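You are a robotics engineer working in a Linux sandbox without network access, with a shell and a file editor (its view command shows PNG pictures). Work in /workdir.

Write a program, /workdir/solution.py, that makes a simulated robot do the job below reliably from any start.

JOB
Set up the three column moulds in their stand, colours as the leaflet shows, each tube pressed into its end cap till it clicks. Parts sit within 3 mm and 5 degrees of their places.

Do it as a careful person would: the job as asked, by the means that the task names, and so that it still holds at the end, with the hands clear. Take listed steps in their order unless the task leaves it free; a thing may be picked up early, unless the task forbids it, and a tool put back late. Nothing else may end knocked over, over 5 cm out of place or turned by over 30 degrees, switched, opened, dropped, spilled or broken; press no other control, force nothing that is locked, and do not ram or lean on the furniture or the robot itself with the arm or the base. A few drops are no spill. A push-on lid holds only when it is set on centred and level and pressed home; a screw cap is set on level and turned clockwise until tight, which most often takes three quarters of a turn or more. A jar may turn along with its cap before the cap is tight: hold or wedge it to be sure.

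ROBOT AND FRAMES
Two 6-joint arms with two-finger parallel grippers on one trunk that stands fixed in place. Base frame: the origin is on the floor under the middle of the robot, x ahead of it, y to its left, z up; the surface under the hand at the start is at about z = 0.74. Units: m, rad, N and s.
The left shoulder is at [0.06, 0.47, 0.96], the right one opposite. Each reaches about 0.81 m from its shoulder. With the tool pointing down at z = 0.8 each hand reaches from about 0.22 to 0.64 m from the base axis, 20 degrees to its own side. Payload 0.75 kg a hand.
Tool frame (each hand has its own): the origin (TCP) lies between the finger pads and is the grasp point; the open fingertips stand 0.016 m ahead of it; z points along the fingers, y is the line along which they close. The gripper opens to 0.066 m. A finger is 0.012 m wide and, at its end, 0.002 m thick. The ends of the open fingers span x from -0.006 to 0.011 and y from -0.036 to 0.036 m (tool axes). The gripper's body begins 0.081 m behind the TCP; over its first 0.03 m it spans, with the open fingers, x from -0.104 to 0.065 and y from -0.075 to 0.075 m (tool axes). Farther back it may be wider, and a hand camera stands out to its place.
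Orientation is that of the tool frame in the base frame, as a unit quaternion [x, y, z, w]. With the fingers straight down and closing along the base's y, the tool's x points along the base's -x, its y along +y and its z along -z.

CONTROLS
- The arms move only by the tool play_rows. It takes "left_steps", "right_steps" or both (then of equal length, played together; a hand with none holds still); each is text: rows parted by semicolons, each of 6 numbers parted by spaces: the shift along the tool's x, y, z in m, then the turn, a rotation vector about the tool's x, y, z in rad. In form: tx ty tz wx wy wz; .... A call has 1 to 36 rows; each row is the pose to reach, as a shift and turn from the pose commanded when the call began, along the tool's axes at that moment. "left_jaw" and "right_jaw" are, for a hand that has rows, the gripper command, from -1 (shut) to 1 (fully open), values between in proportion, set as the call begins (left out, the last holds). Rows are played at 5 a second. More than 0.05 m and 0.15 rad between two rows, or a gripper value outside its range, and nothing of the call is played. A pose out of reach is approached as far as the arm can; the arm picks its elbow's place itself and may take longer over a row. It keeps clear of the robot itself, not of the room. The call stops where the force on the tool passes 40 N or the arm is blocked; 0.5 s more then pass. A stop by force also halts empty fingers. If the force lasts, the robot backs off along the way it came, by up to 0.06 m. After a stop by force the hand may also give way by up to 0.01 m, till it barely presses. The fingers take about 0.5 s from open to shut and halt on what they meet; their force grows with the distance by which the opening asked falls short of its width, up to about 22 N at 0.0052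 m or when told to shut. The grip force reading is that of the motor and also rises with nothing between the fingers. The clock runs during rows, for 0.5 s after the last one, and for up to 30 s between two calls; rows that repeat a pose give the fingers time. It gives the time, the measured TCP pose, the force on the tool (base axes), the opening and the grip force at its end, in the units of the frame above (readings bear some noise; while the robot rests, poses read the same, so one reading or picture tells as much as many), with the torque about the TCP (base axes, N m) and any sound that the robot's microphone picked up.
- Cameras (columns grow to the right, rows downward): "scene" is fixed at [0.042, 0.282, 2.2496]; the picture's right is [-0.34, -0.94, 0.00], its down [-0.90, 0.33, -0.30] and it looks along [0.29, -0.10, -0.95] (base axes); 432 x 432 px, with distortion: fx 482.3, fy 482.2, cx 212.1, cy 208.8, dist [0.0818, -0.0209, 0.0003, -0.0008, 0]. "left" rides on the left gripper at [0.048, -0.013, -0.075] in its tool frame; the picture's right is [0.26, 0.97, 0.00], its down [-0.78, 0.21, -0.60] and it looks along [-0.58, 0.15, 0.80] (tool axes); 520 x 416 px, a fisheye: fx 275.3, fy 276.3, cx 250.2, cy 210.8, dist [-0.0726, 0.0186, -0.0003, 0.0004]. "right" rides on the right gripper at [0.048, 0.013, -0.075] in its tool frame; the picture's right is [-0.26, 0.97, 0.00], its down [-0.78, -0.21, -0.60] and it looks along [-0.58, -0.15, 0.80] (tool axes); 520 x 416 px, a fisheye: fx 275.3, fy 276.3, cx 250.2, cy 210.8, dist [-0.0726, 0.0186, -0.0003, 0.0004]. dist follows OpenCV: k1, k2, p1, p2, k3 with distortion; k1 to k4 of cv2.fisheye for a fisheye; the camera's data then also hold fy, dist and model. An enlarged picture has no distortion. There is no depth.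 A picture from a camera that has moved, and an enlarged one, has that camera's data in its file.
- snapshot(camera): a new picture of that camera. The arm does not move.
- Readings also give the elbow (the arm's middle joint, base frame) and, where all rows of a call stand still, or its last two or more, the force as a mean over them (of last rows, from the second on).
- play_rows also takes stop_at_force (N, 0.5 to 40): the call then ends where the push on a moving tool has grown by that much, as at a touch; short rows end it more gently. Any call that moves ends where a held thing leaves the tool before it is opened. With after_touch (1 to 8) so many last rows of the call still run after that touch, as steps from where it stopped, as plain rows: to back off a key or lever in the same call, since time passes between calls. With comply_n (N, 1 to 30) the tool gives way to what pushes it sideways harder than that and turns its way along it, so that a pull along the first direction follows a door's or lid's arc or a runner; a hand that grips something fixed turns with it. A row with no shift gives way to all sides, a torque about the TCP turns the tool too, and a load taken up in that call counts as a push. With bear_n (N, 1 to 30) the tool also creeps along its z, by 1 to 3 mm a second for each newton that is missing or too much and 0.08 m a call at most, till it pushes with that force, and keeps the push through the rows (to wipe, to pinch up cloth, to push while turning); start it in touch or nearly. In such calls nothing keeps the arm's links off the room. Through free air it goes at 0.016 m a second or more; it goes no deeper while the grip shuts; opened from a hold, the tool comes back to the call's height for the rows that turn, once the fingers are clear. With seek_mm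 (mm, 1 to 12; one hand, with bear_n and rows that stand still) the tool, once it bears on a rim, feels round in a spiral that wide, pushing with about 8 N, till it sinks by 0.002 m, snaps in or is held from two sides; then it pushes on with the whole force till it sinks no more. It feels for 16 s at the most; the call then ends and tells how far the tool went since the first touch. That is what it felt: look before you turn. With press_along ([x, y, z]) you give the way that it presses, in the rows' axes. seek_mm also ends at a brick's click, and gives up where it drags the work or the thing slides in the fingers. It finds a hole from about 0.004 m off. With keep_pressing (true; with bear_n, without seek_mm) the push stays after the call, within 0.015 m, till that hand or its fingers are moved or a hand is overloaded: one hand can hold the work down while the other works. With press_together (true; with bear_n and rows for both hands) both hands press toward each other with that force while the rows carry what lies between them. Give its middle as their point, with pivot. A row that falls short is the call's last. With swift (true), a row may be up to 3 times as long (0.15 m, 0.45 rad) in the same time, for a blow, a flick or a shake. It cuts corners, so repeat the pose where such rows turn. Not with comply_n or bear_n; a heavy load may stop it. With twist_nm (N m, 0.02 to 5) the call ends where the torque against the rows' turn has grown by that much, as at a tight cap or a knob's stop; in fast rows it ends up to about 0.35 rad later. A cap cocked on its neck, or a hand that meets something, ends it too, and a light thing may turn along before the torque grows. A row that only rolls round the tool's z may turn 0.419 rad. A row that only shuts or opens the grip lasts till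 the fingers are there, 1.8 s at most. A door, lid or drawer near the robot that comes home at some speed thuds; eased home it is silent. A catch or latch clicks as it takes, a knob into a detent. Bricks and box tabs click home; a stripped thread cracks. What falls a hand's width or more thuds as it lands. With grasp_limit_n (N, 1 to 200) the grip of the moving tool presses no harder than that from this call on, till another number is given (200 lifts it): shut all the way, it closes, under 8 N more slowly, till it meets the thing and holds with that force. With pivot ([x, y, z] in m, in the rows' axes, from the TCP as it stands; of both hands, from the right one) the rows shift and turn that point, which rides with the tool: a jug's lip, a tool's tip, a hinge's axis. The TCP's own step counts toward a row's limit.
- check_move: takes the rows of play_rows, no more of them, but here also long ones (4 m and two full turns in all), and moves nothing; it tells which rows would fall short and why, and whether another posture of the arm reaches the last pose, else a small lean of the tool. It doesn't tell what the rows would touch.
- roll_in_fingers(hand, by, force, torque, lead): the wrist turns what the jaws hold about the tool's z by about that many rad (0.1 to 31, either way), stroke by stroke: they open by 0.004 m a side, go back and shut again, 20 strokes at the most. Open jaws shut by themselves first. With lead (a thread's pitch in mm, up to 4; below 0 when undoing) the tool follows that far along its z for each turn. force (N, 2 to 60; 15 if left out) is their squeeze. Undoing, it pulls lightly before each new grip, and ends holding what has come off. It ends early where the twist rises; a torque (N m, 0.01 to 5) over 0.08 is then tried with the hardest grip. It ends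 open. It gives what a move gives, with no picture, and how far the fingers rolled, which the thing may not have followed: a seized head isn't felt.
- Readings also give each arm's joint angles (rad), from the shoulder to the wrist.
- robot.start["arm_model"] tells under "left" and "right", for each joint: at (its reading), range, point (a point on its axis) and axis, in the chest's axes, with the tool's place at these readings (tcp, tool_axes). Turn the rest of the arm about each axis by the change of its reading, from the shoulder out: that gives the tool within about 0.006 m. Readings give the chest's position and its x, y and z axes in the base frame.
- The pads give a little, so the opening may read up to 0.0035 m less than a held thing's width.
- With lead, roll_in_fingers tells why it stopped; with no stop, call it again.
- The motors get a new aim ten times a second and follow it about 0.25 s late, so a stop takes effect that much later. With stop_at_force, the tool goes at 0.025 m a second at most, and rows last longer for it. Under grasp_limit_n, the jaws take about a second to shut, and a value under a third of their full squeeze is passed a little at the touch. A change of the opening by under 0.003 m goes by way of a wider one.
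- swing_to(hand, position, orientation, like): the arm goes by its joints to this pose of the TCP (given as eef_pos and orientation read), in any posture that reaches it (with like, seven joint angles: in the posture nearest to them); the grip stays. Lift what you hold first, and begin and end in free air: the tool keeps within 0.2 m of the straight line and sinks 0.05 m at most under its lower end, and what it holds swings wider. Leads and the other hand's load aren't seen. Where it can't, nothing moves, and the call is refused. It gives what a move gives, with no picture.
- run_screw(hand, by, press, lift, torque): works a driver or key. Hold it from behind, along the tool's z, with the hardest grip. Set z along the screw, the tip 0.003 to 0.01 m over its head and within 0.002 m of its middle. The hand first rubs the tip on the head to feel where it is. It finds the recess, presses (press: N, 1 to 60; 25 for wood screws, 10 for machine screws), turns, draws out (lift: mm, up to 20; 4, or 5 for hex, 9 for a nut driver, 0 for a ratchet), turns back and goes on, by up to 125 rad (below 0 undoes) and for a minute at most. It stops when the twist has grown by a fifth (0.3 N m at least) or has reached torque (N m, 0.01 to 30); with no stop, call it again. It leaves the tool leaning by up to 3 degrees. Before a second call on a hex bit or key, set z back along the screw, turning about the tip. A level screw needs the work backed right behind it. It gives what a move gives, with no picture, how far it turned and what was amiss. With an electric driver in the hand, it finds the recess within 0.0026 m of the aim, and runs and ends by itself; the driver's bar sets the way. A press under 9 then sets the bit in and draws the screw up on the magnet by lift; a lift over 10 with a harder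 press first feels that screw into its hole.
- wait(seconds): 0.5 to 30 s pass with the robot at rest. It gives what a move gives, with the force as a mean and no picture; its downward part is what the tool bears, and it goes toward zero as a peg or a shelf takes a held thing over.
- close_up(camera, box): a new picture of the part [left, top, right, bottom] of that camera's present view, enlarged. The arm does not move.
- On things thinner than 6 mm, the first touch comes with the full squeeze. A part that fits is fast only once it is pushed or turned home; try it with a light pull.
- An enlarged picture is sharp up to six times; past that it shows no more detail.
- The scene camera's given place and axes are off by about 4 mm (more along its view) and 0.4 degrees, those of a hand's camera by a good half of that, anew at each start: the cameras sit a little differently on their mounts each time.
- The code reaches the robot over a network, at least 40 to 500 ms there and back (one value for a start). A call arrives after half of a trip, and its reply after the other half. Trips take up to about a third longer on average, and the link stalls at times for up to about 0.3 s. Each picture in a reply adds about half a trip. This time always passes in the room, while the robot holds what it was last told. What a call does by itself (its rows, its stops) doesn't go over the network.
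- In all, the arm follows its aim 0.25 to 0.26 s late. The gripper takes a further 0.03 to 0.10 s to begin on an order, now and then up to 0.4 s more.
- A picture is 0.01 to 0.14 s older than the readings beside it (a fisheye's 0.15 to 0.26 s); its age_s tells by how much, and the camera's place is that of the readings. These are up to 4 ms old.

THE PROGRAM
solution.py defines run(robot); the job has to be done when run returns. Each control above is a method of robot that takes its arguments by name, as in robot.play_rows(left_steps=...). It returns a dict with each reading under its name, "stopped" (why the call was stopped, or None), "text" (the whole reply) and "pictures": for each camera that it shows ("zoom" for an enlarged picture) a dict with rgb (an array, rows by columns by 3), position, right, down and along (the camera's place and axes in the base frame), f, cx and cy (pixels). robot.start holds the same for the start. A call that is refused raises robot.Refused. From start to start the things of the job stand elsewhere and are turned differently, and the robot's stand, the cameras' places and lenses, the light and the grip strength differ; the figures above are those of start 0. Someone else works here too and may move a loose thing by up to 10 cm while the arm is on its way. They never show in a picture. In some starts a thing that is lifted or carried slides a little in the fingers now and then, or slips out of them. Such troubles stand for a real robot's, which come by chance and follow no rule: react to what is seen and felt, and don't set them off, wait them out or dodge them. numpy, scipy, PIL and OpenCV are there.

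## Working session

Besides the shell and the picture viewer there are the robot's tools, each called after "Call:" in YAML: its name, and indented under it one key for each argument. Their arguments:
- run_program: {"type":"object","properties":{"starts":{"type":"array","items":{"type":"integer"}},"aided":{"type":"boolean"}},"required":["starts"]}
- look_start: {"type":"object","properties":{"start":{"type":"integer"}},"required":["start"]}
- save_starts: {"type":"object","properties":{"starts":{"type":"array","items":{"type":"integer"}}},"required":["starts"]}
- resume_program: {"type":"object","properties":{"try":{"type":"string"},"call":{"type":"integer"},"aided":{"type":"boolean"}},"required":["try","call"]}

Start 0 reads:
clock: 0.0
left_eef_pos: [0.4117, 0.273, 1.0437]
left_orientation: [0.0, 1.0, 0.004, -0.004]
left_wrist_force: [0.1, -0.1, -1.5]
left_moment: [-0.02, -0.02, 0.0]
left_gripper_width: 0.0661
left_gripper_force: 0.1
left_joint angles: [0.511, 0.157, 0.0, 1.426, -0.002, 1.569, 0.511]
left_elbow: [0.1519, 0.418, 1.2469]
right_eef_pos: [0.2722, -0.1005, 1.0812]
right_orientation: [-0.002, 1.0, -0.004, -0.003]
right_wrist_force: [-0.2, 0.0, -0.3]
right_moment: [-0.01, 0.01, 0.0]
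right_gripper_width: 0.0661
right_gripper_force: 0.1
right_joint angles: [1.049, 0.246, 0.0, 1.176, 0.002, 1.728, 1.045]
right_elbow: [0.1251, -0.356, 1.2361]
chest position: [0.0002, 0.0, 0.9601]
chest axes: [[1.0, 0.0004, 0.0], [-0.0004, 1.0, 0.0], [0.0, 0.0, 1.0]]
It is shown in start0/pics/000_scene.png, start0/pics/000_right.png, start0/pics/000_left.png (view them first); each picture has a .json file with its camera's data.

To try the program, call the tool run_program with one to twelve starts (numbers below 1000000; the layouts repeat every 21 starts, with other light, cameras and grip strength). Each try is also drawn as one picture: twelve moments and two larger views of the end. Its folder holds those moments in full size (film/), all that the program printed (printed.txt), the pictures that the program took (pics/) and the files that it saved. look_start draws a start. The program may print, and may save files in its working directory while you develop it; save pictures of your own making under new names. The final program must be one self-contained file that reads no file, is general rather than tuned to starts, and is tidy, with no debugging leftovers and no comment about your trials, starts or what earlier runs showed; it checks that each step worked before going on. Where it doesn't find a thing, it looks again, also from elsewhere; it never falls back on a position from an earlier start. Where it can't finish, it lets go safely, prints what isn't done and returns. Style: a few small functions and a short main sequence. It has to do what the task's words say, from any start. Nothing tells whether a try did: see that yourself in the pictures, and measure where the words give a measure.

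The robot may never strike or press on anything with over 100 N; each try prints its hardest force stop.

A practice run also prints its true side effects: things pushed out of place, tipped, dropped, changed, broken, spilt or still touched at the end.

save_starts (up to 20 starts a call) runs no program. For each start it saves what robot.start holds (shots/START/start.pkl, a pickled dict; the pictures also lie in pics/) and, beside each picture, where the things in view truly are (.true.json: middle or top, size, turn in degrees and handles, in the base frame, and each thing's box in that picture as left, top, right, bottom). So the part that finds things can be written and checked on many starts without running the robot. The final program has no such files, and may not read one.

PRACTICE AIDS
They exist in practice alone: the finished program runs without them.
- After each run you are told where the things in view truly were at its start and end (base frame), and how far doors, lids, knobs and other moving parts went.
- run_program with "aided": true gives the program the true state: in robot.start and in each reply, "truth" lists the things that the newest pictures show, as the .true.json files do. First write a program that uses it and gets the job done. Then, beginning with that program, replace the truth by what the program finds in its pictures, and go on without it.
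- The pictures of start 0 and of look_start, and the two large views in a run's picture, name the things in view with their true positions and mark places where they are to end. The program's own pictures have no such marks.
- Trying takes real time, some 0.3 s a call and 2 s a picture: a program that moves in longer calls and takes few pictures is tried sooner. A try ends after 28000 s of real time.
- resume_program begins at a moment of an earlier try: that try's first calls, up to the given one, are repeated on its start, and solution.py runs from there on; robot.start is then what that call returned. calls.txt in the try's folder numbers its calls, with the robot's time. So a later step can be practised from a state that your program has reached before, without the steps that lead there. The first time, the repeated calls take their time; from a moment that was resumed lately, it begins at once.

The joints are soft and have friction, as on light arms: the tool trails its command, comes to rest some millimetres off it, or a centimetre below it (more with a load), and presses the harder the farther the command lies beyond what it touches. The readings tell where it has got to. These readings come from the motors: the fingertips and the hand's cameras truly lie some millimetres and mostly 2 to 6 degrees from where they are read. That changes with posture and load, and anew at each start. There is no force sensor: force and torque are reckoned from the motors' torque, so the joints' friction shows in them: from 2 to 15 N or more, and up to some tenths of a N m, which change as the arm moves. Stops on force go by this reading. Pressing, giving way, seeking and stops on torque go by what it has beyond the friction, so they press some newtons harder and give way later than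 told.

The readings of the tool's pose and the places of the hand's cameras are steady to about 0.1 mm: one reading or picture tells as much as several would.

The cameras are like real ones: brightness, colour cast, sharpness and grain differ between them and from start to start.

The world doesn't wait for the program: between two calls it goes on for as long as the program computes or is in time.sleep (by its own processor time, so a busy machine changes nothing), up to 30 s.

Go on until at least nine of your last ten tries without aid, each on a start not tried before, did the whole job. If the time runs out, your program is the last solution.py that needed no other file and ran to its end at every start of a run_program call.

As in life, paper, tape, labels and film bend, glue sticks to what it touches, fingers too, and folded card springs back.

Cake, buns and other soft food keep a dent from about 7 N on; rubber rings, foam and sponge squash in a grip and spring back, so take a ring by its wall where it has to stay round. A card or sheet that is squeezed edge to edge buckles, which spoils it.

```bash
cd /workdir; ls -laR . | head -50; cat start0/pics/*.json; nproc; free -g
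```

```text
.:
total 16
drwxr-xr-x  4 agent agent 4096 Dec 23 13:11 .
drwxr-xr-x 22 root  root  4096 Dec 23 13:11 ..
drwxr-xr-x  2 agent agent 4096 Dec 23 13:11 pics
drwxr-xr-x  3 agent agent 4096 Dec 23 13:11 start0

./pics:
total 8
drwxr-xr-x 2 agent agent 4096 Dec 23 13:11 .
drwxr-xr-x 4 agent agent 4096 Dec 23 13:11 ..

./start0:
total 12
drwxr-xr-x 3 agent agent 4096 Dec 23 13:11 .
drwxr-xr-x 4 agent agent 4096 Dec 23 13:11 ..
drwxr-xr-x 2 agent agent 4096 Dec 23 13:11 pics

./start0/pics:
total 924
drwxr-xr-x 2 agent agent   4096 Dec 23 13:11 .
drwxr-xr-x 3 agent agent   4096 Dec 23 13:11 ..
-rw-r--r-- 1 agent agent    275 Jan  1  1970 000_left.json
-rw-r--r-- 1 agent agent 342442 Jan  1  1970 000_left.png
-rw-r--r-- 1 agent agent    278 Jan  1  1970 000_right.json
-rw-r--r-- 1 agent agent 293399 Jan  1  1970 000_right.png
-rw-r--r-- 1 agent agent    275 Jan  1  1970 000_scene.json
-rw-r--r-- 1 agent agent 285380 Jan  1  1970 000_scene.png
{"position": [0.3646, 0.2599, 1.1177], "right": [-0.2569, 0.9664, 0.0088], "down": [0.7807, 0.2021, 0.5914], "along": [0.5697, 0.1588, -0.8064], "f": 275.3, "cx": 250.2, "cy": 210.8, "fy": 276.3, "dist": [-0.0726, 0.0186, -0.0003, 0.0004], "model": "fisheye", "age_s": 0.177}{"position": [0.2243, -0.0875, 1.1564], "right": [0.2523, 0.9676, -0.0077], "down": [0.7793, -0.1985, 0.5943], "along": [0.5736, -0.1559, -0.8042], "f": 275.3, "cx": 250.2, "cy": 210.8, "fy": 276.3, "dist": [-0.0726, 0.0186, -0.0003, 0.0004], "model": "fisheye", "age_s": 0.211}{"position": [0.042, 0.282, 2.2496], "right": [-0.3419, -0.9397, 0.0], "down": [-0.8952, 0.3257, -0.3041], "along": [0.2858, -0.104, -0.9526], "f": 482.3, "cx": 212.1, "cy": 208.8, "fy": 482.2, "dist": [0.0818, -0.0209, 0.0003, -0.0008, 0], "model": "radial", "age_s": 0.092}2
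               total        used        free      shared  buff/cache   available
Mem:               3           0           3           0           0           3
Swap:              0           0           0
```

View /workdir/start0/pics/000_scene.png

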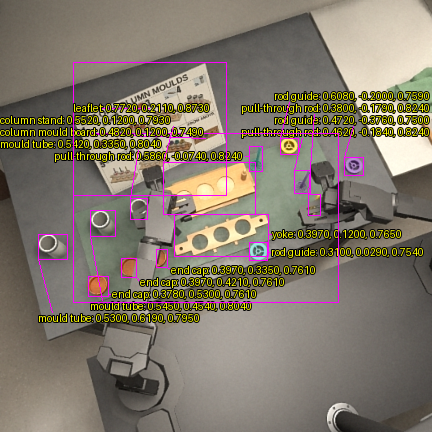

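View /workdir/start0/pics/000_right.png

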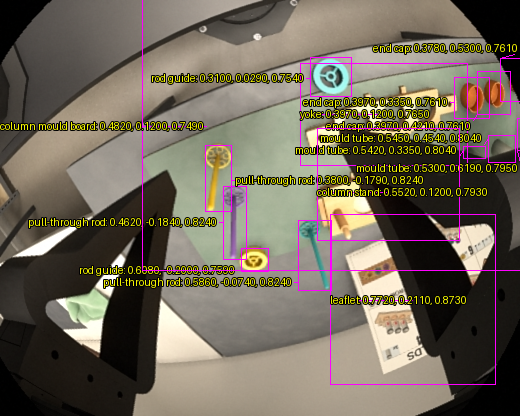

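View /workdir/start0/pics/000_left.png

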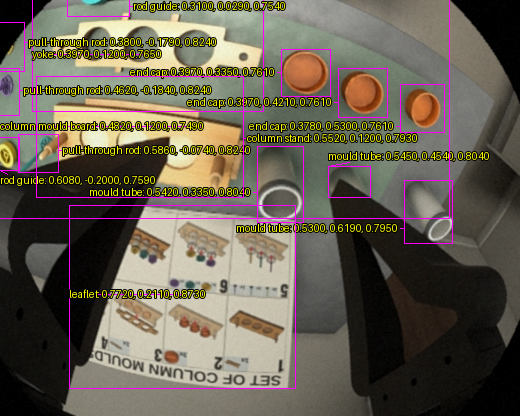

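Call:
save_starts:
  starts: [0,1,2,3,4,5,6,7,8,9,10,11,12,13,14,15,16,17,18,19]

```text
shots/0: start.pkl, pics/000_scene.true.json, pics/000_right.true.json, pics/000_left.true.json
shots/1: start.pkl, pics/000_scene.true.json, pics/000_right.true.json, pics/000_left.true.json
shots/2: start.pkl, pics/000_scene.true.json, pics/000_right.true.json, pics/000_left.true.json
shots/3: start.pkl, pics/000_scene.true.json, pics/000_right.true.json, pics/000_left.true.json
shots/4: start.pkl, pics/000_scene.true.json, pics/000_right.true.json, pics/000_left.true.json
shots/5: start.pkl, pics/000_scene.true.json, pics/000_right.true.json, pics/000_left.true.json
shots/6: start.pkl, pics/000_scene.true.json, pics/000_right.true.json, pics/000_left.true.json
shots/7: start.pkl, pics/000_scene.true.json, pics/000_right.true.json, pics/000_left.true.json
shots/8: start.pkl, pics/000_scene.true.json, pics/000_right.true.json, pics/000_left.true.json
shots/9: start.pkl, pics/000_scene.true.json, pics/000_right.true.json, pics/000_left.true.json
shots/10: start.pkl, pics/000_scene.true.json, pics/000_right.true.json, pics/000_left.true.json
shots/11: start.pkl, pics/000_scene.true.json, pics/000_right.true.json, pics/000_left.true.json
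shots/12: start.pkl, pics/000_scene.true.json, pics/000_right.true.json, pics/000_left.true.json
shots/13: start.pkl, pics/000_scene.true.json, pics/000_right.true.json, pics/000_left.true.json
shots/14: start.pkl, pics/000_scene.true.json, pics/000_right.true.json, pics/000_left.true.json
shots/15: start.pkl, pics/000_scene.true.json, pics/000_right.true.json, pics/000_left.true.json
shots/16: start.pkl, pics/000_scene.true.json, pics/000_right.true.json, pics/000_left.true.json
shots/17: start.pkl, pics/000_scene.true.json, pics/000_right.true.json, pics/000_left.true.json
shots/18: start.pkl, pics/000_scene.true.json, pics/000_right.true.json, pics/000_left.true.json
shots/19: start.pkl, pics/000_scene.true.json, pics/000_right.true.json, pics/000_left.true.json
```

Call:
look_start:
  start: 1

```text
clock: 0.0
left_eef_pos: [0.3868, 0.1587, 0.9854]
left_orientation: [0.001, 1.0, 0.004, -0.005]
left_wrist_force: [0.6, -0.6, -0.5]
left_moment: [-0.01, -0.01, -0.05]
left_gripper_width: 0.0659
left_gripper_force: 0.0
left_joint angles: [0.759, 0.34, 0.0, 1.356, 0.002, 1.457, 0.757]
left_elbow: [0.1731, 0.3619, 1.223]
right_eef_pos: [0.3154, -0.1619, 1.0708]
right_orientation: [0.0, 1.0, -0.004, -0.004]
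right_wrist_force: [0.0, 0.3, 1.0]
right_moment: [-0.04, 0.0, -0.01]
right_gripper_width: 0.0659
right_gripper_force: 0.0
right_joint angles: [0.88, 0.148, 0.0, 1.346, 0.0, 1.66, 0.878]
right_elbow: [0.1259, -0.39, 1.2479]
chest position: [0.0, -0.0001, 0.96]
chest axes: [[1.0, 0.0, 0.0], [0.0, 1.0, 0.0], [0.0, 0.0, 1.0]]
pictures: runs/002_start1/pics/000_scene.png, runs/002_start1/pics/000_right.png, runs/002_start1/pics/000_left.png
```

```bash
cd /workdir; ls -R shots/0 runs; python3 -c "
import json,pickle
import pprint
for t in json.load(open('shots/0/pics/000_scene.true.json')) if isinstance(json.load(open('shots/0/pics/000_scene.true.json')),list) else [json.load(open('shots/0/pics/000_scene.true.json'))]: print(t)
s=pickle.load(open('shots/0/start.pkl','rb'))
for k,v in s.items():
    if k!='pictures': print(k,':',v)
for k,v in s['pictures'].items():
    print(k,{a:(b if a!='rgb' else b.shape) for a,b in v.items()})
"; python3 -V; pip list 2>/dev/null; which gcc g++ cc
```

```text
runs:
002_start1

runs/002_start1:
pics

runs/002_start1/pics:
000_left.json
000_left.png
000_right.json
000_right.png
000_scene.json
000_scene.png

shots/0:
pics
start.pkl

shots/0/pics:
000_left.json
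000_left.png
000_left.true.json
000_right.json
000_right.png
000_right.true.json
000_scene.json
000_scene.png
000_scene.true.json
{'time_s': 0.0, 'things': [{'name': 'yoke', 'centre': [0.397, 0.12, 0.765], 'size': [0.31, 0.068, 0.012], 'yaw': -90.0, 'tilt': 0, 'foot_top_z': [0.759, 0.771], 'box': [174, 214, 268, 256]}, {'name': 'end cap', 'centre': [0.397, 0.335, 0.761], 'size': [0.057, 0.057, 0.024], 'yaw': -90.0, 'tilt': 0, 'foot_top_z': [0.749, 0.773], 'box': [156, 249, 167, 267]}, {'name': 'pull-through rod', 'centre': [0.462, -0.184, 0.824], 'size': [0.042, 0.042, 0.15], 'yaw': -102.0, 'tilt': 0, 'foot_top_z': [0.749, 0.899], 'box': [294, 170, 310, 193]}, {'name': 'rod guide', 'centre': [0.472, -0.376, 0.75], 'size': [0.055, 0.055, 0.021], 'yaw': 19.0, 'tilt': 0, 'foot_top_z': [0.74, 0.761], 'box': [344, 157, 363, 175]}, {'name': 'end cap', 'centre': [0.397, 0.421, 0.761], 'size': [0.057, 0.057, 0.024], 'yaw': -90.0, 'tilt': 0, 'foot_top_z': [0.749, 0.773], 'box': [121, 258, 136, 277]}, {'name': 'pull-through rod', 'centre': [0.586, -0.074, 0.824], 'size': [0.042, 0.042, 0.15], 'yaw': 91.0, 'tilt': 0, 'foot_top_z': [0.749, 0.899], 'box': [249, 146, 262, 171]}, {'name': 'rod guide', 'centre': [0.31, 0.029, 0.754], 'size': [0.055, 0.055, 0.021], 'yaw': -112.0, 'tilt': 11, 'foot_top_z': [0.737, 0.771], 'box': [249, 242, 267, 260]}, {'name': 'end cap', 'centre': [0.378, 0.53, 0.761], 'size': [0.057, 0.057, 0.024], 'yaw': -121.0, 'tilt': 0, 'foot_top_z': [0.749, 0.773], 'box': [88, 276, 108, 296]}, {'name': 'pull-through rod', 'centre': [0.38, -0.179, 0.824], 'size': [0.042, 0.042, 0.15], 'yaw': -141.0, 'tilt': 0, 'foot_top_z': [0.749, 0.899], 'box': [308, 194, 320, 215]}, {'name': 'rod guide', 'centre': [0.608, -0.2, 0.759], 'size': [0.055, 0.055, 0.021], 'yaw': 102.0,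 'tilt': 0, 'foot_top_z': [0.749, 0.77], 'box': [280, 138, 298, 154]}, {'name': 'mould tube', 'centre': [0.542, 0.335, 0.804], 'size': [0.055, 0.055, 0.11], 'yaw': 90.0, 'tilt': 0, 'foot_top_z': [0.749, 0.859], 'box': [130, 198, 147, 219]}, {'name': 'mould tube', 'centre': [0.545, 0.454, 0.804], 'size': [0.055, 0.055, 0.11], 'yaw': 87.0, 'tilt': 0, 'foot_top_z': [0.749, 0.859], 'box': [90, 210, 115, 236]}, {'name': 'mould tube', 'centre': [0.53, 0.619, 0.795], 'size': [0.055, 0.055, 0.11], 'yaw': 7.0, 'tilt': 0, 'foot_top_z': [0.74, 0.85], 'box': [38, 234, 67, 259]}, {'name': 'column mould board', 'centre': [0.482, 0.12, 0.749], 'size': [0.85, 0.3, 0.019], 'yaw': -90.0, 'tilt': 0, 'foot_top_z': [0.74, 0.759], 'box': [73, 133, 338, 302]}, {'name': 'column stand', 'centre': [0.552, 0.12, 0.793], 'size': [0.31, 0.11, 0.089], 'yaw': -90.0, 'tilt': 0, 'foot_top_z': [0.749, 0.838], 'box': [163, 162, 255, 214]}, {'name': 'leaflet', 'centre': [0.772, 0.211, 0.873], 'size': [0.42, 0.193, 0.265], 'yaw': -83.0, 'tilt': 0, 'foot_top_z': [0.74, 1.005], 'box': [73, 62, 226, 195]}]}
stopped : None
text : clock: 0.0
left_eef_pos: [0.4117, 0.273, 1.0437]
left_orientation: [0.0, 1.0, 0.004, -0.004]
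left_wrist_force: [0.1, -0.1, -1.5]
left_moment: [-0.02, -0.02, 0.0]
left_gripper_width: 0.0661
left_gripper_force: 0.1
left_joint angles: [0.511, 0.157, 0.0, 1.426, -0.002, 1.569, 0.511]
left_elbow: [0.1519, 0.418, 1.2469]
right_eef_pos: [0.2722, -0.1005, 1.0812]
right_orientation: [-0.002, 1.0, -0.004, -0.003]
right_wrist_force: [-0.2, 0.0, -0.3]
right_moment: [-0.01, 0.01, 0.0]
right_gripper_width: 0.0661
right_gripper_force: 0.1
right_joint angles: [1.049, 0.246, 0.0, 1.176, 0.002, 1.728, 1.045]
right_elbow: [0.1251, -0.356, 1.2361]
chest position: [0.0002, 0.0, 0.9601]
chest axes: [[1.0, 0.0004, 0.0], [-0.0004, 1.0, 0.0], [0.0, 0.0, 1.0]]
clock : 0.0
left_eef_pos : [0.4117, 0.273, 1.0437]
left_orientation : [0.0, 1.0, 0.004, -0.004]
left_wrist_force : [0.1, -0.1, -1.5]
left_moment : [-0.02, -0.02, 0.0]
left_gripper_width : 0.0661
left_gripper_force : 0.1
left_joint angles : [0.511, 0.157, 0.0, 1.426, -0.002, 1.569, 0.511]
left_elbow : [0.1519, 0.418, 1.2469]
right_eef_pos : [0.2722, -0.1005, 1.0812]
right_orientation : [-0.002, 1.0, -0.004, -0.003]
right_wrist_force : [-0.2, 0.0, -0.3]
right_moment : [-0.01, 0.01, 0.0]
right_gripper_width : 0.0661
right_gripper_force : 0.1
right_joint angles : [1.049, 0.246, 0.0, 1.176, 0.002, 1.728, 1.045]
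right_elbow : [0.1251, -0.356, 1.2361]
chest position : [0.0002, 0.0, 0.9601]
chest axes : [[1.0, 0.0004, 0.0], [-0.0004, 1.0, 0.0], [0.0, 0.0, 1.0]]
arm_model : {'left': {'at': [0.51156, 0.15638, 0.0, 1.42681, -0.00105, 1.56975, 0.51103], 'range': [[-3.05433, 3.05433], [-1.81514, 1.22173], [0.0, 0.0], [0.03491, 3.10669], [-3.05433, 3.05433], [-1.8326, 2.19911], [-3.05433, 3.05433]], 'point': [[0.06, 0.47, -0.048], [0.06, 0.47, 0.0], [0.06, 0.47, 0.0], [0.152, 0.4183, 0.2871], [0.3264, 0.3204, 0.2846], [0.4136, 0.2715, 0.2833], [0.4127, 0.2722, 0.1786]], 'axis': [[0.0, 0.0, -1.0], [0.4895, 0.872, 0.0], [0.0, 0.0, 0.0], [0.4895, 0.872, 0.0], [-0.872, 0.4894, 0.0124], [0.4895, 0.872, 0.001], [0.0094, -0.0065, 0.9999]], 'slides': [False, False, False, False, False, False, False], 'tcp': [0.4118, 0.2728, 0.0836], 'tool_axes': [[-1.0, -0.0003, 0.0086], [-0.0003, 1.0, 0.0065], [-0.0086, 0.0065, -0.9999]]}, 'right': {'at': [1.04877, 0.24662, 0.0, 1.17548, 0.00105, 1.7284, 1.0451], 'range': [[-3.05433, 3.05433], [-1.81514, 1.22173], [0.0, 0.0], [0.03491, 3.10669], [-3.05433, 3.05433], [-1.8326, 2.19911], [-3.05433, 3.05433]], 'point': [[0.06, -0.47, -0.0481], [0.06, -0.47, 0.0], [0.06, -0.47, 0.0], [0.1253, -0.3565, 0.2764], [0.2239, -0.185, 0.306], [0.2732, -0.0993, 0.3208], [0.2727, -0.1, 0.2161]], 'axis': [[0.0, 0.0, 1.0], [-0.8668, 0.4986, 0.0], [0.0, 0.0, 0.0], [-0.8668, 0.4986, 0.0], [0.4931, 0.8573, 0.1482], [-0.8669, 0.4985, 0.001], [-0.0053, -0.0072, -1.0]], 'slides': [False, False, False, False, False, False, False], 'tcp': [0.2722, -0.1007, 0.1211], 'tool_axes': [[-1.0, -0.0031, 0.0045], [-0.0031, 1.0, -0.0071], [-0.0045, -0.0072, -1.0]]}}
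scene {'position': array([0.042 , 0.282 , 2.2496]), 'right': array([-0.3419, -0.9397,  0.    ]), 'down': array([-0.8952,  0.3257, -0.3041]), 'along': array([ 0.2858, -0.104 , -0.9526]), 'f': 482.3, 'cx': 212.1, 'cy': 208.8, 'fy': 482.2, 'dist': array([ 0.0818, -0.0209,  0.0003, -0.0008,  0.    ]), 'model': 'radial', 'age_s': 0.092, 'rgb': (432, 432, 3)}
right {'position': array([ 0.2243, -0.0875,  1.1564]), 'right': array([ 0.2523,  0.9676, -0.0077]), 'down': array([ 0.7793, -0.1985,  0.5943]), 'along': array([ 0.5736, -0.1559, -0.8042]), 'f': 275.3, 'cx': 250.2, 'cy': 210.8, 'fy': 276.3, 'dist': array([-0.0726,  0.0186, -0.0003,  0.0004]), 'model': 'fisheye', 'age_s': 0.211, 'rgb': (416, 520, 3)}
left {'position': array([0.3646, 0.2599, 1.1177]), 'right': array([-0.2569,  0.9664,  0.0088]), 'down': array([0.7807, 0.2021, 0.5914]), 'along': array([ 0.5697,  0.1588, -0.8064]), 'f': 275.3, 'cx': 250.2, 'cy': 210.8, 'fy': 276.3, 'dist': array([-0.0726,  0.0186, -0.0003,  0.0004]), 'model': 'fisheye', 'age_s': 0.177, 'rgb': (416, 520, 3)}
Python 3.13.15which: no gcc in (/usr/local/sbin:/usr/local/bin:/usr/sbin:/usr/bin:/sbin:/bin)
which: no g++ in (/usr/local/sbin:/usr/local/bin:/usr/sbin:/usr/bin:/sbin:/bin)
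which: no cc in (/usr/local/sbin:/usr/local/bin:/usr/sbin:/usr/bin:/sbin:/bin)
```

View /workdir/runs/002_start1/pics/000_scene.png

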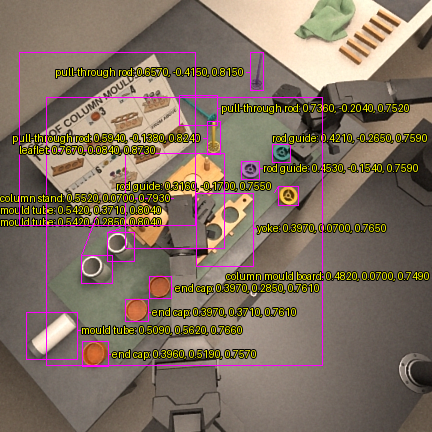

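Call:
save_starts:
  starts: [20,21,22,23,24,25,26,27,28,29,30,31,32,33,34,35,36,37,38,39]

```text
shots/20: start.pkl, pics/000_scene.true.json, pics/000_right.true.json, pics/000_left.true.json
shots/21: start.pkl, pics/000_scene.true.json, pics/000_right.true.json, pics/000_left.true.json
shots/22: start.pkl, pics/000_scene.true.json, pics/000_right.true.json, pics/000_left.true.json
shots/23: start.pkl, pics/000_scene.true.json, pics/000_right.true.json, pics/000_left.true.json
shots/24: start.pkl, pics/000_scene.true.json, pics/000_right.true.json, pics/000_left.true.json
shots/25: start.pkl, pics/000_scene.true.json, pics/000_right.true.json, pics/000_left.true.json
shots/26: start.pkl, pics/000_scene.true.json, pics/000_right.true.json, pics/000_left.true.json
shots/27: start.pkl, pics/000_scene.true.json, pics/000_right.true.json, pics/000_left.true.json
shots/28: start.pkl, pics/000_scene.true.json, pics/000_right.true.json, pics/000_left.true.json
shots/29: start.pkl, pics/000_scene.true.json, pics/000_right.true.json, pics/000_left.true.json
shots/30: start.pkl, pics/000_scene.true.json, pics/000_right.true.json, pics/000_left.true.json
shots/31: start.pkl, pics/000_scene.true.json, pics/000_right.true.json, pics/000_left.true.json
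shots/32: start.pkl, pics/000_scene.true.json, pics/000_right.true.json, pics/000_left.true.json
shots/33: start.pkl, pics/000_scene.true.json, pics/000_right.true.json, pics/000_left.true.json
shots/34: start.pkl, pics/000_scene.true.json, pics/000_right.true.json, pics/000_left.true.json
shots/35: start.pkl, pics/000_scene.true.json, pics/000_right.true.json, pics/000_left.true.json
shots/36: start.pkl, pics/000_scene.true.json, pics/000_right.true.json, pics/000_left.true.json
shots/37: start.pkl, pics/000_scene.true.json, pics/000_right.true.json, pics/000_left.true.json
shots/38: start.pkl, pics/000_scene.true.json, pics/000_right.true.json, pics/000_left.true.json
shots/39: start.pkl, pics/000_scene.true.json, pics/000_right.true.json, pics/000_left.true.json
```

```bash
cd /workdir; cat > show.py <<'E'
import json,pickle,sys
for s in map(int,sys.argv[1:]):
    things={}
    for c in ['scene','left','right']:
        for t in json.load(open(f'shots/{s}/pics/000_{c}.true.json'))['things']:
            things[(t['name'],tuple(t.get('centre',t.get('top',[]))))]=t
    print('==',s)
    for k in sorted(things):
        t=things[k]
        print('  ',t['name'][:12],t.get('centre'),t.get('yaw'),t.get('tilt'),t.get('foot_top_z'))
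E
python3 show.py 1 2 22 21; python3 -c "
import numpy,scipy,cv2,PIL;print(numpy.__version__,scipy.__version__,cv2.__version__,PIL.__version__)
import pkgutil;print([m.name for m in pkgutil.iter_modules() if 'site-packages' in str(m.module_finder)])"
python3 -c "
import pickle,numpy as np,cv2
ims=[pickle.load(open(f'shots/{s}/start.pkl','rb'))['pictures']['scene']['rgb'] for s in range(21)]
print([i.shape for i in ims])
for k in range(2):
    sub=(ims+ims)[k*12:k*12+12]
    cv2.imwrite(f'pics/m{k}.png',np.vstack([np.hstack(sub[r*4:r*4+4]) for r in range(3)])[:,:,::-1])
"
```

```text
== 1
   column mould [0.482, 0.07, 0.749] -90.0 0 [0.74, 0.759]
   column stand [0.552, 0.07, 0.793] -90.0 0 [0.749, 0.838]
   end cap [0.396, 0.519, 0.757] -14.0 11 [0.739, 0.775]
   end cap [0.397, 0.285, 0.761] -90.0 0 [0.749, 0.773]
   end cap [0.397, 0.371, 0.761] -90.0 0 [0.749, 0.773]
   leaflet [0.767, 0.084, 0.873] -94.0 0 [0.74, 1.005]
   mould tube [0.509, 0.562, 0.766] 175.0 89 [0.726, 0.807]
   mould tube [0.542, 0.285, 0.804] 90.0 0 [0.749, 0.859]
   mould tube [0.542, 0.371, 0.804] 90.0 0 [0.749, 0.859]
   pull-through [0.594, -0.138, 0.824] -84.0 0 [0.749, 0.899]
   pull-through [0.657, -0.415, 0.815] -50.0 0 [0.74, 0.89]
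   pull-through [0.736, -0.204, 0.752] 92.0 97 [0.719, 0.785]
   rod guide [0.316, -0.17, 0.755] -175.0 16 [0.737, 0.774]
   rod guide [0.421, -0.265, 0.759] 54.0 0 [0.749, 0.77]
   rod guide [0.453, -0.154, 0.759] -64.0 0 [0.749, 0.77]
   yoke [0.397, 0.07, 0.765] -90.0 0 [0.759, 0.771]
== 2
   column mould [0.432, 0.12, 0.749] -90.0 0 [0.74, 0.759]
   column stand [0.502, 0.12, 0.793] -90.0 0 [0.749, 0.838]
   end cap [0.347, 0.335, 0.761] -90.0 0 [0.749, 0.773]
   end cap [0.347, 0.421, 0.761] -90.0 0 [0.749, 0.773]
   end cap [0.378, 0.562, 0.758] 89.0 12 [0.74, 0.775]
   leaflet [0.73, 0.086, 0.873] -90.0 0 [0.74, 1.005]
   mould tube [0.492, 0.335, 0.804] 90.0 0 [0.749, 0.859]
   mould tube [0.492, 0.421, 0.804] 90.0 0 [0.749, 0.859]
   mould tube [0.512, 0.62, 0.766] 1.0 89 [0.731, 0.8]
   pull-through [0.442, -0.269, 0.824] 57.0 0 [0.749, 0.899]
   pull-through [0.555, -0.146, 0.824] -37.0 0 [0.749, 0.899]
   pull-through [0.569, -0.371, 0.815] -101.0 0 [0.74, 0.89]
   rod guide [0.31, -0.28, 0.759] 64.0 0 [0.749, 0.77]
   rod guide [0.341, -0.095, 0.759] 129.0 0 [0.749, 0.77]
   rod guide [0.416, -0.368, 0.75] 128.0 0 [0.74, 0.761]
   yoke [0.347, 0.12, 0.765] -90.0 0 [0.759, 0.771]
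== 22
   column mould [0.482, 0.07, 0.749] -90.0 0 [0.74, 0.759]
   column stand [0.552, 0.07, 0.793] -90.0 0 [0.749, 0.838]
   end cap [0.396, 0.519, 0.757] -14.0 11 [0.739, 0.775]
   end cap [0.397, 0.285, 0.761] -90.0 0 [0.749, 0.773]
   end cap [0.397, 0.371, 0.761] -90.0 0 [0.749, 0.773]
   mould tube [0.509, 0.562, 0.766] 175.0 89 [0.726, 0.807]
   mould tube [0.542, 0.285, 0.804] 90.0 0 [0.749, 0.859]
   mould tube [0.542, 0.371, 0.804] 90.0 0 [0.749, 0.859]
   pull-through [0.594, -0.138, 0.824] -84.0 0 [0.749, 0.899]
   pull-through [0.657, -0.415, 0.815] -50.0 0 [0.74, 0.89]
   pull-through [0.736, -0.204, 0.752] 92.0 97 [0.719, 0.785]
   rod guide [0.316, -0.17, 0.755] -175.0 16 [0.737, 0.774]
   rod guide [0.421, -0.265, 0.759] 54.0 0 [0.749, 0.77]
   rod guide [0.453, -0.154, 0.759] -64.0 0 [0.749, 0.77]
   yoke [0.397, 0.07, 0.765] -90.0 0 [0.759, 0.771]
== 21
   column mould [0.482, 0.12, 0.749] -90.0 0 [0.74, 0.759]
   column stand [0.552, 0.12, 0.793] -90.0 0 [0.749, 0.838]
   end cap [0.378, 0.53, 0.761] -121.0 0 [0.749, 0.773]
   end cap [0.397, 0.335, 0.761] -90.0 0 [0.749, 0.773]
   end cap [0.397, 0.421, 0.761] -90.0 0 [0.749, 0.773]
   leaflet [0.772, 0.211, 0.873] -83.0 0 [0.74, 1.005]
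   mould tube [0.53, 0.619, 0.795] 7.0 0 [0.74, 0.85]
   mould tube [0.542, 0.335, 0.804] 90.0 0 [0.749, 0.859]
   mould tube [0.545, 0.454, 0.804] 87.0 0 [0.749, 0.859]
   pull-through [0.38, -0.179, 0.824] -141.0 0 [0.749, 0.899]
   pull-through [0.462, -0.184, 0.824] -102.0 0 [0.749, 0.899]
   pull-through [0.586, -0.074, 0.824] 91.0 0 [0.749, 0.899]
   rod guide [0.31, 0.029, 0.754] -112.0 11 [0.737, 0.771]
   rod guide [0.472, -0.376, 0.75] 19.0 0 [0.74, 0.761]
   rod guide [0.608, -0.2, 0.759] 102.0 0 [0.749, 0.77]
   yoke [0.397, 0.12, 0.765] -90.0 0 [0.759, 0.771]
2.3.5 1.16.1 4.12.0 12.3.0
['OpenGL', 'PIL', 'absl', 'etils', 'fsspec', 'glfw', 'importlib_resources', 'mujoco', 'numpy', 'scipy', 'typing_extensions', 'zipp']
[(432, 432, 3), (432, 432, 3), (432, 432, 3), (432, 432, 3), (432, 432, 3), (432, 432, 3), (432, 432, 3), (432, 432, 3), (432, 432, 3), (432, 432, 3), (432, 432, 3), (432, 432, 3), (432, 432, 3), (432, 432, 3), (432, 432, 3), (432, 432, 3), (432, 432, 3), (432, 432, 3), (432, 432, 3), (432, 432, 3), (432, 432, 3)]
```

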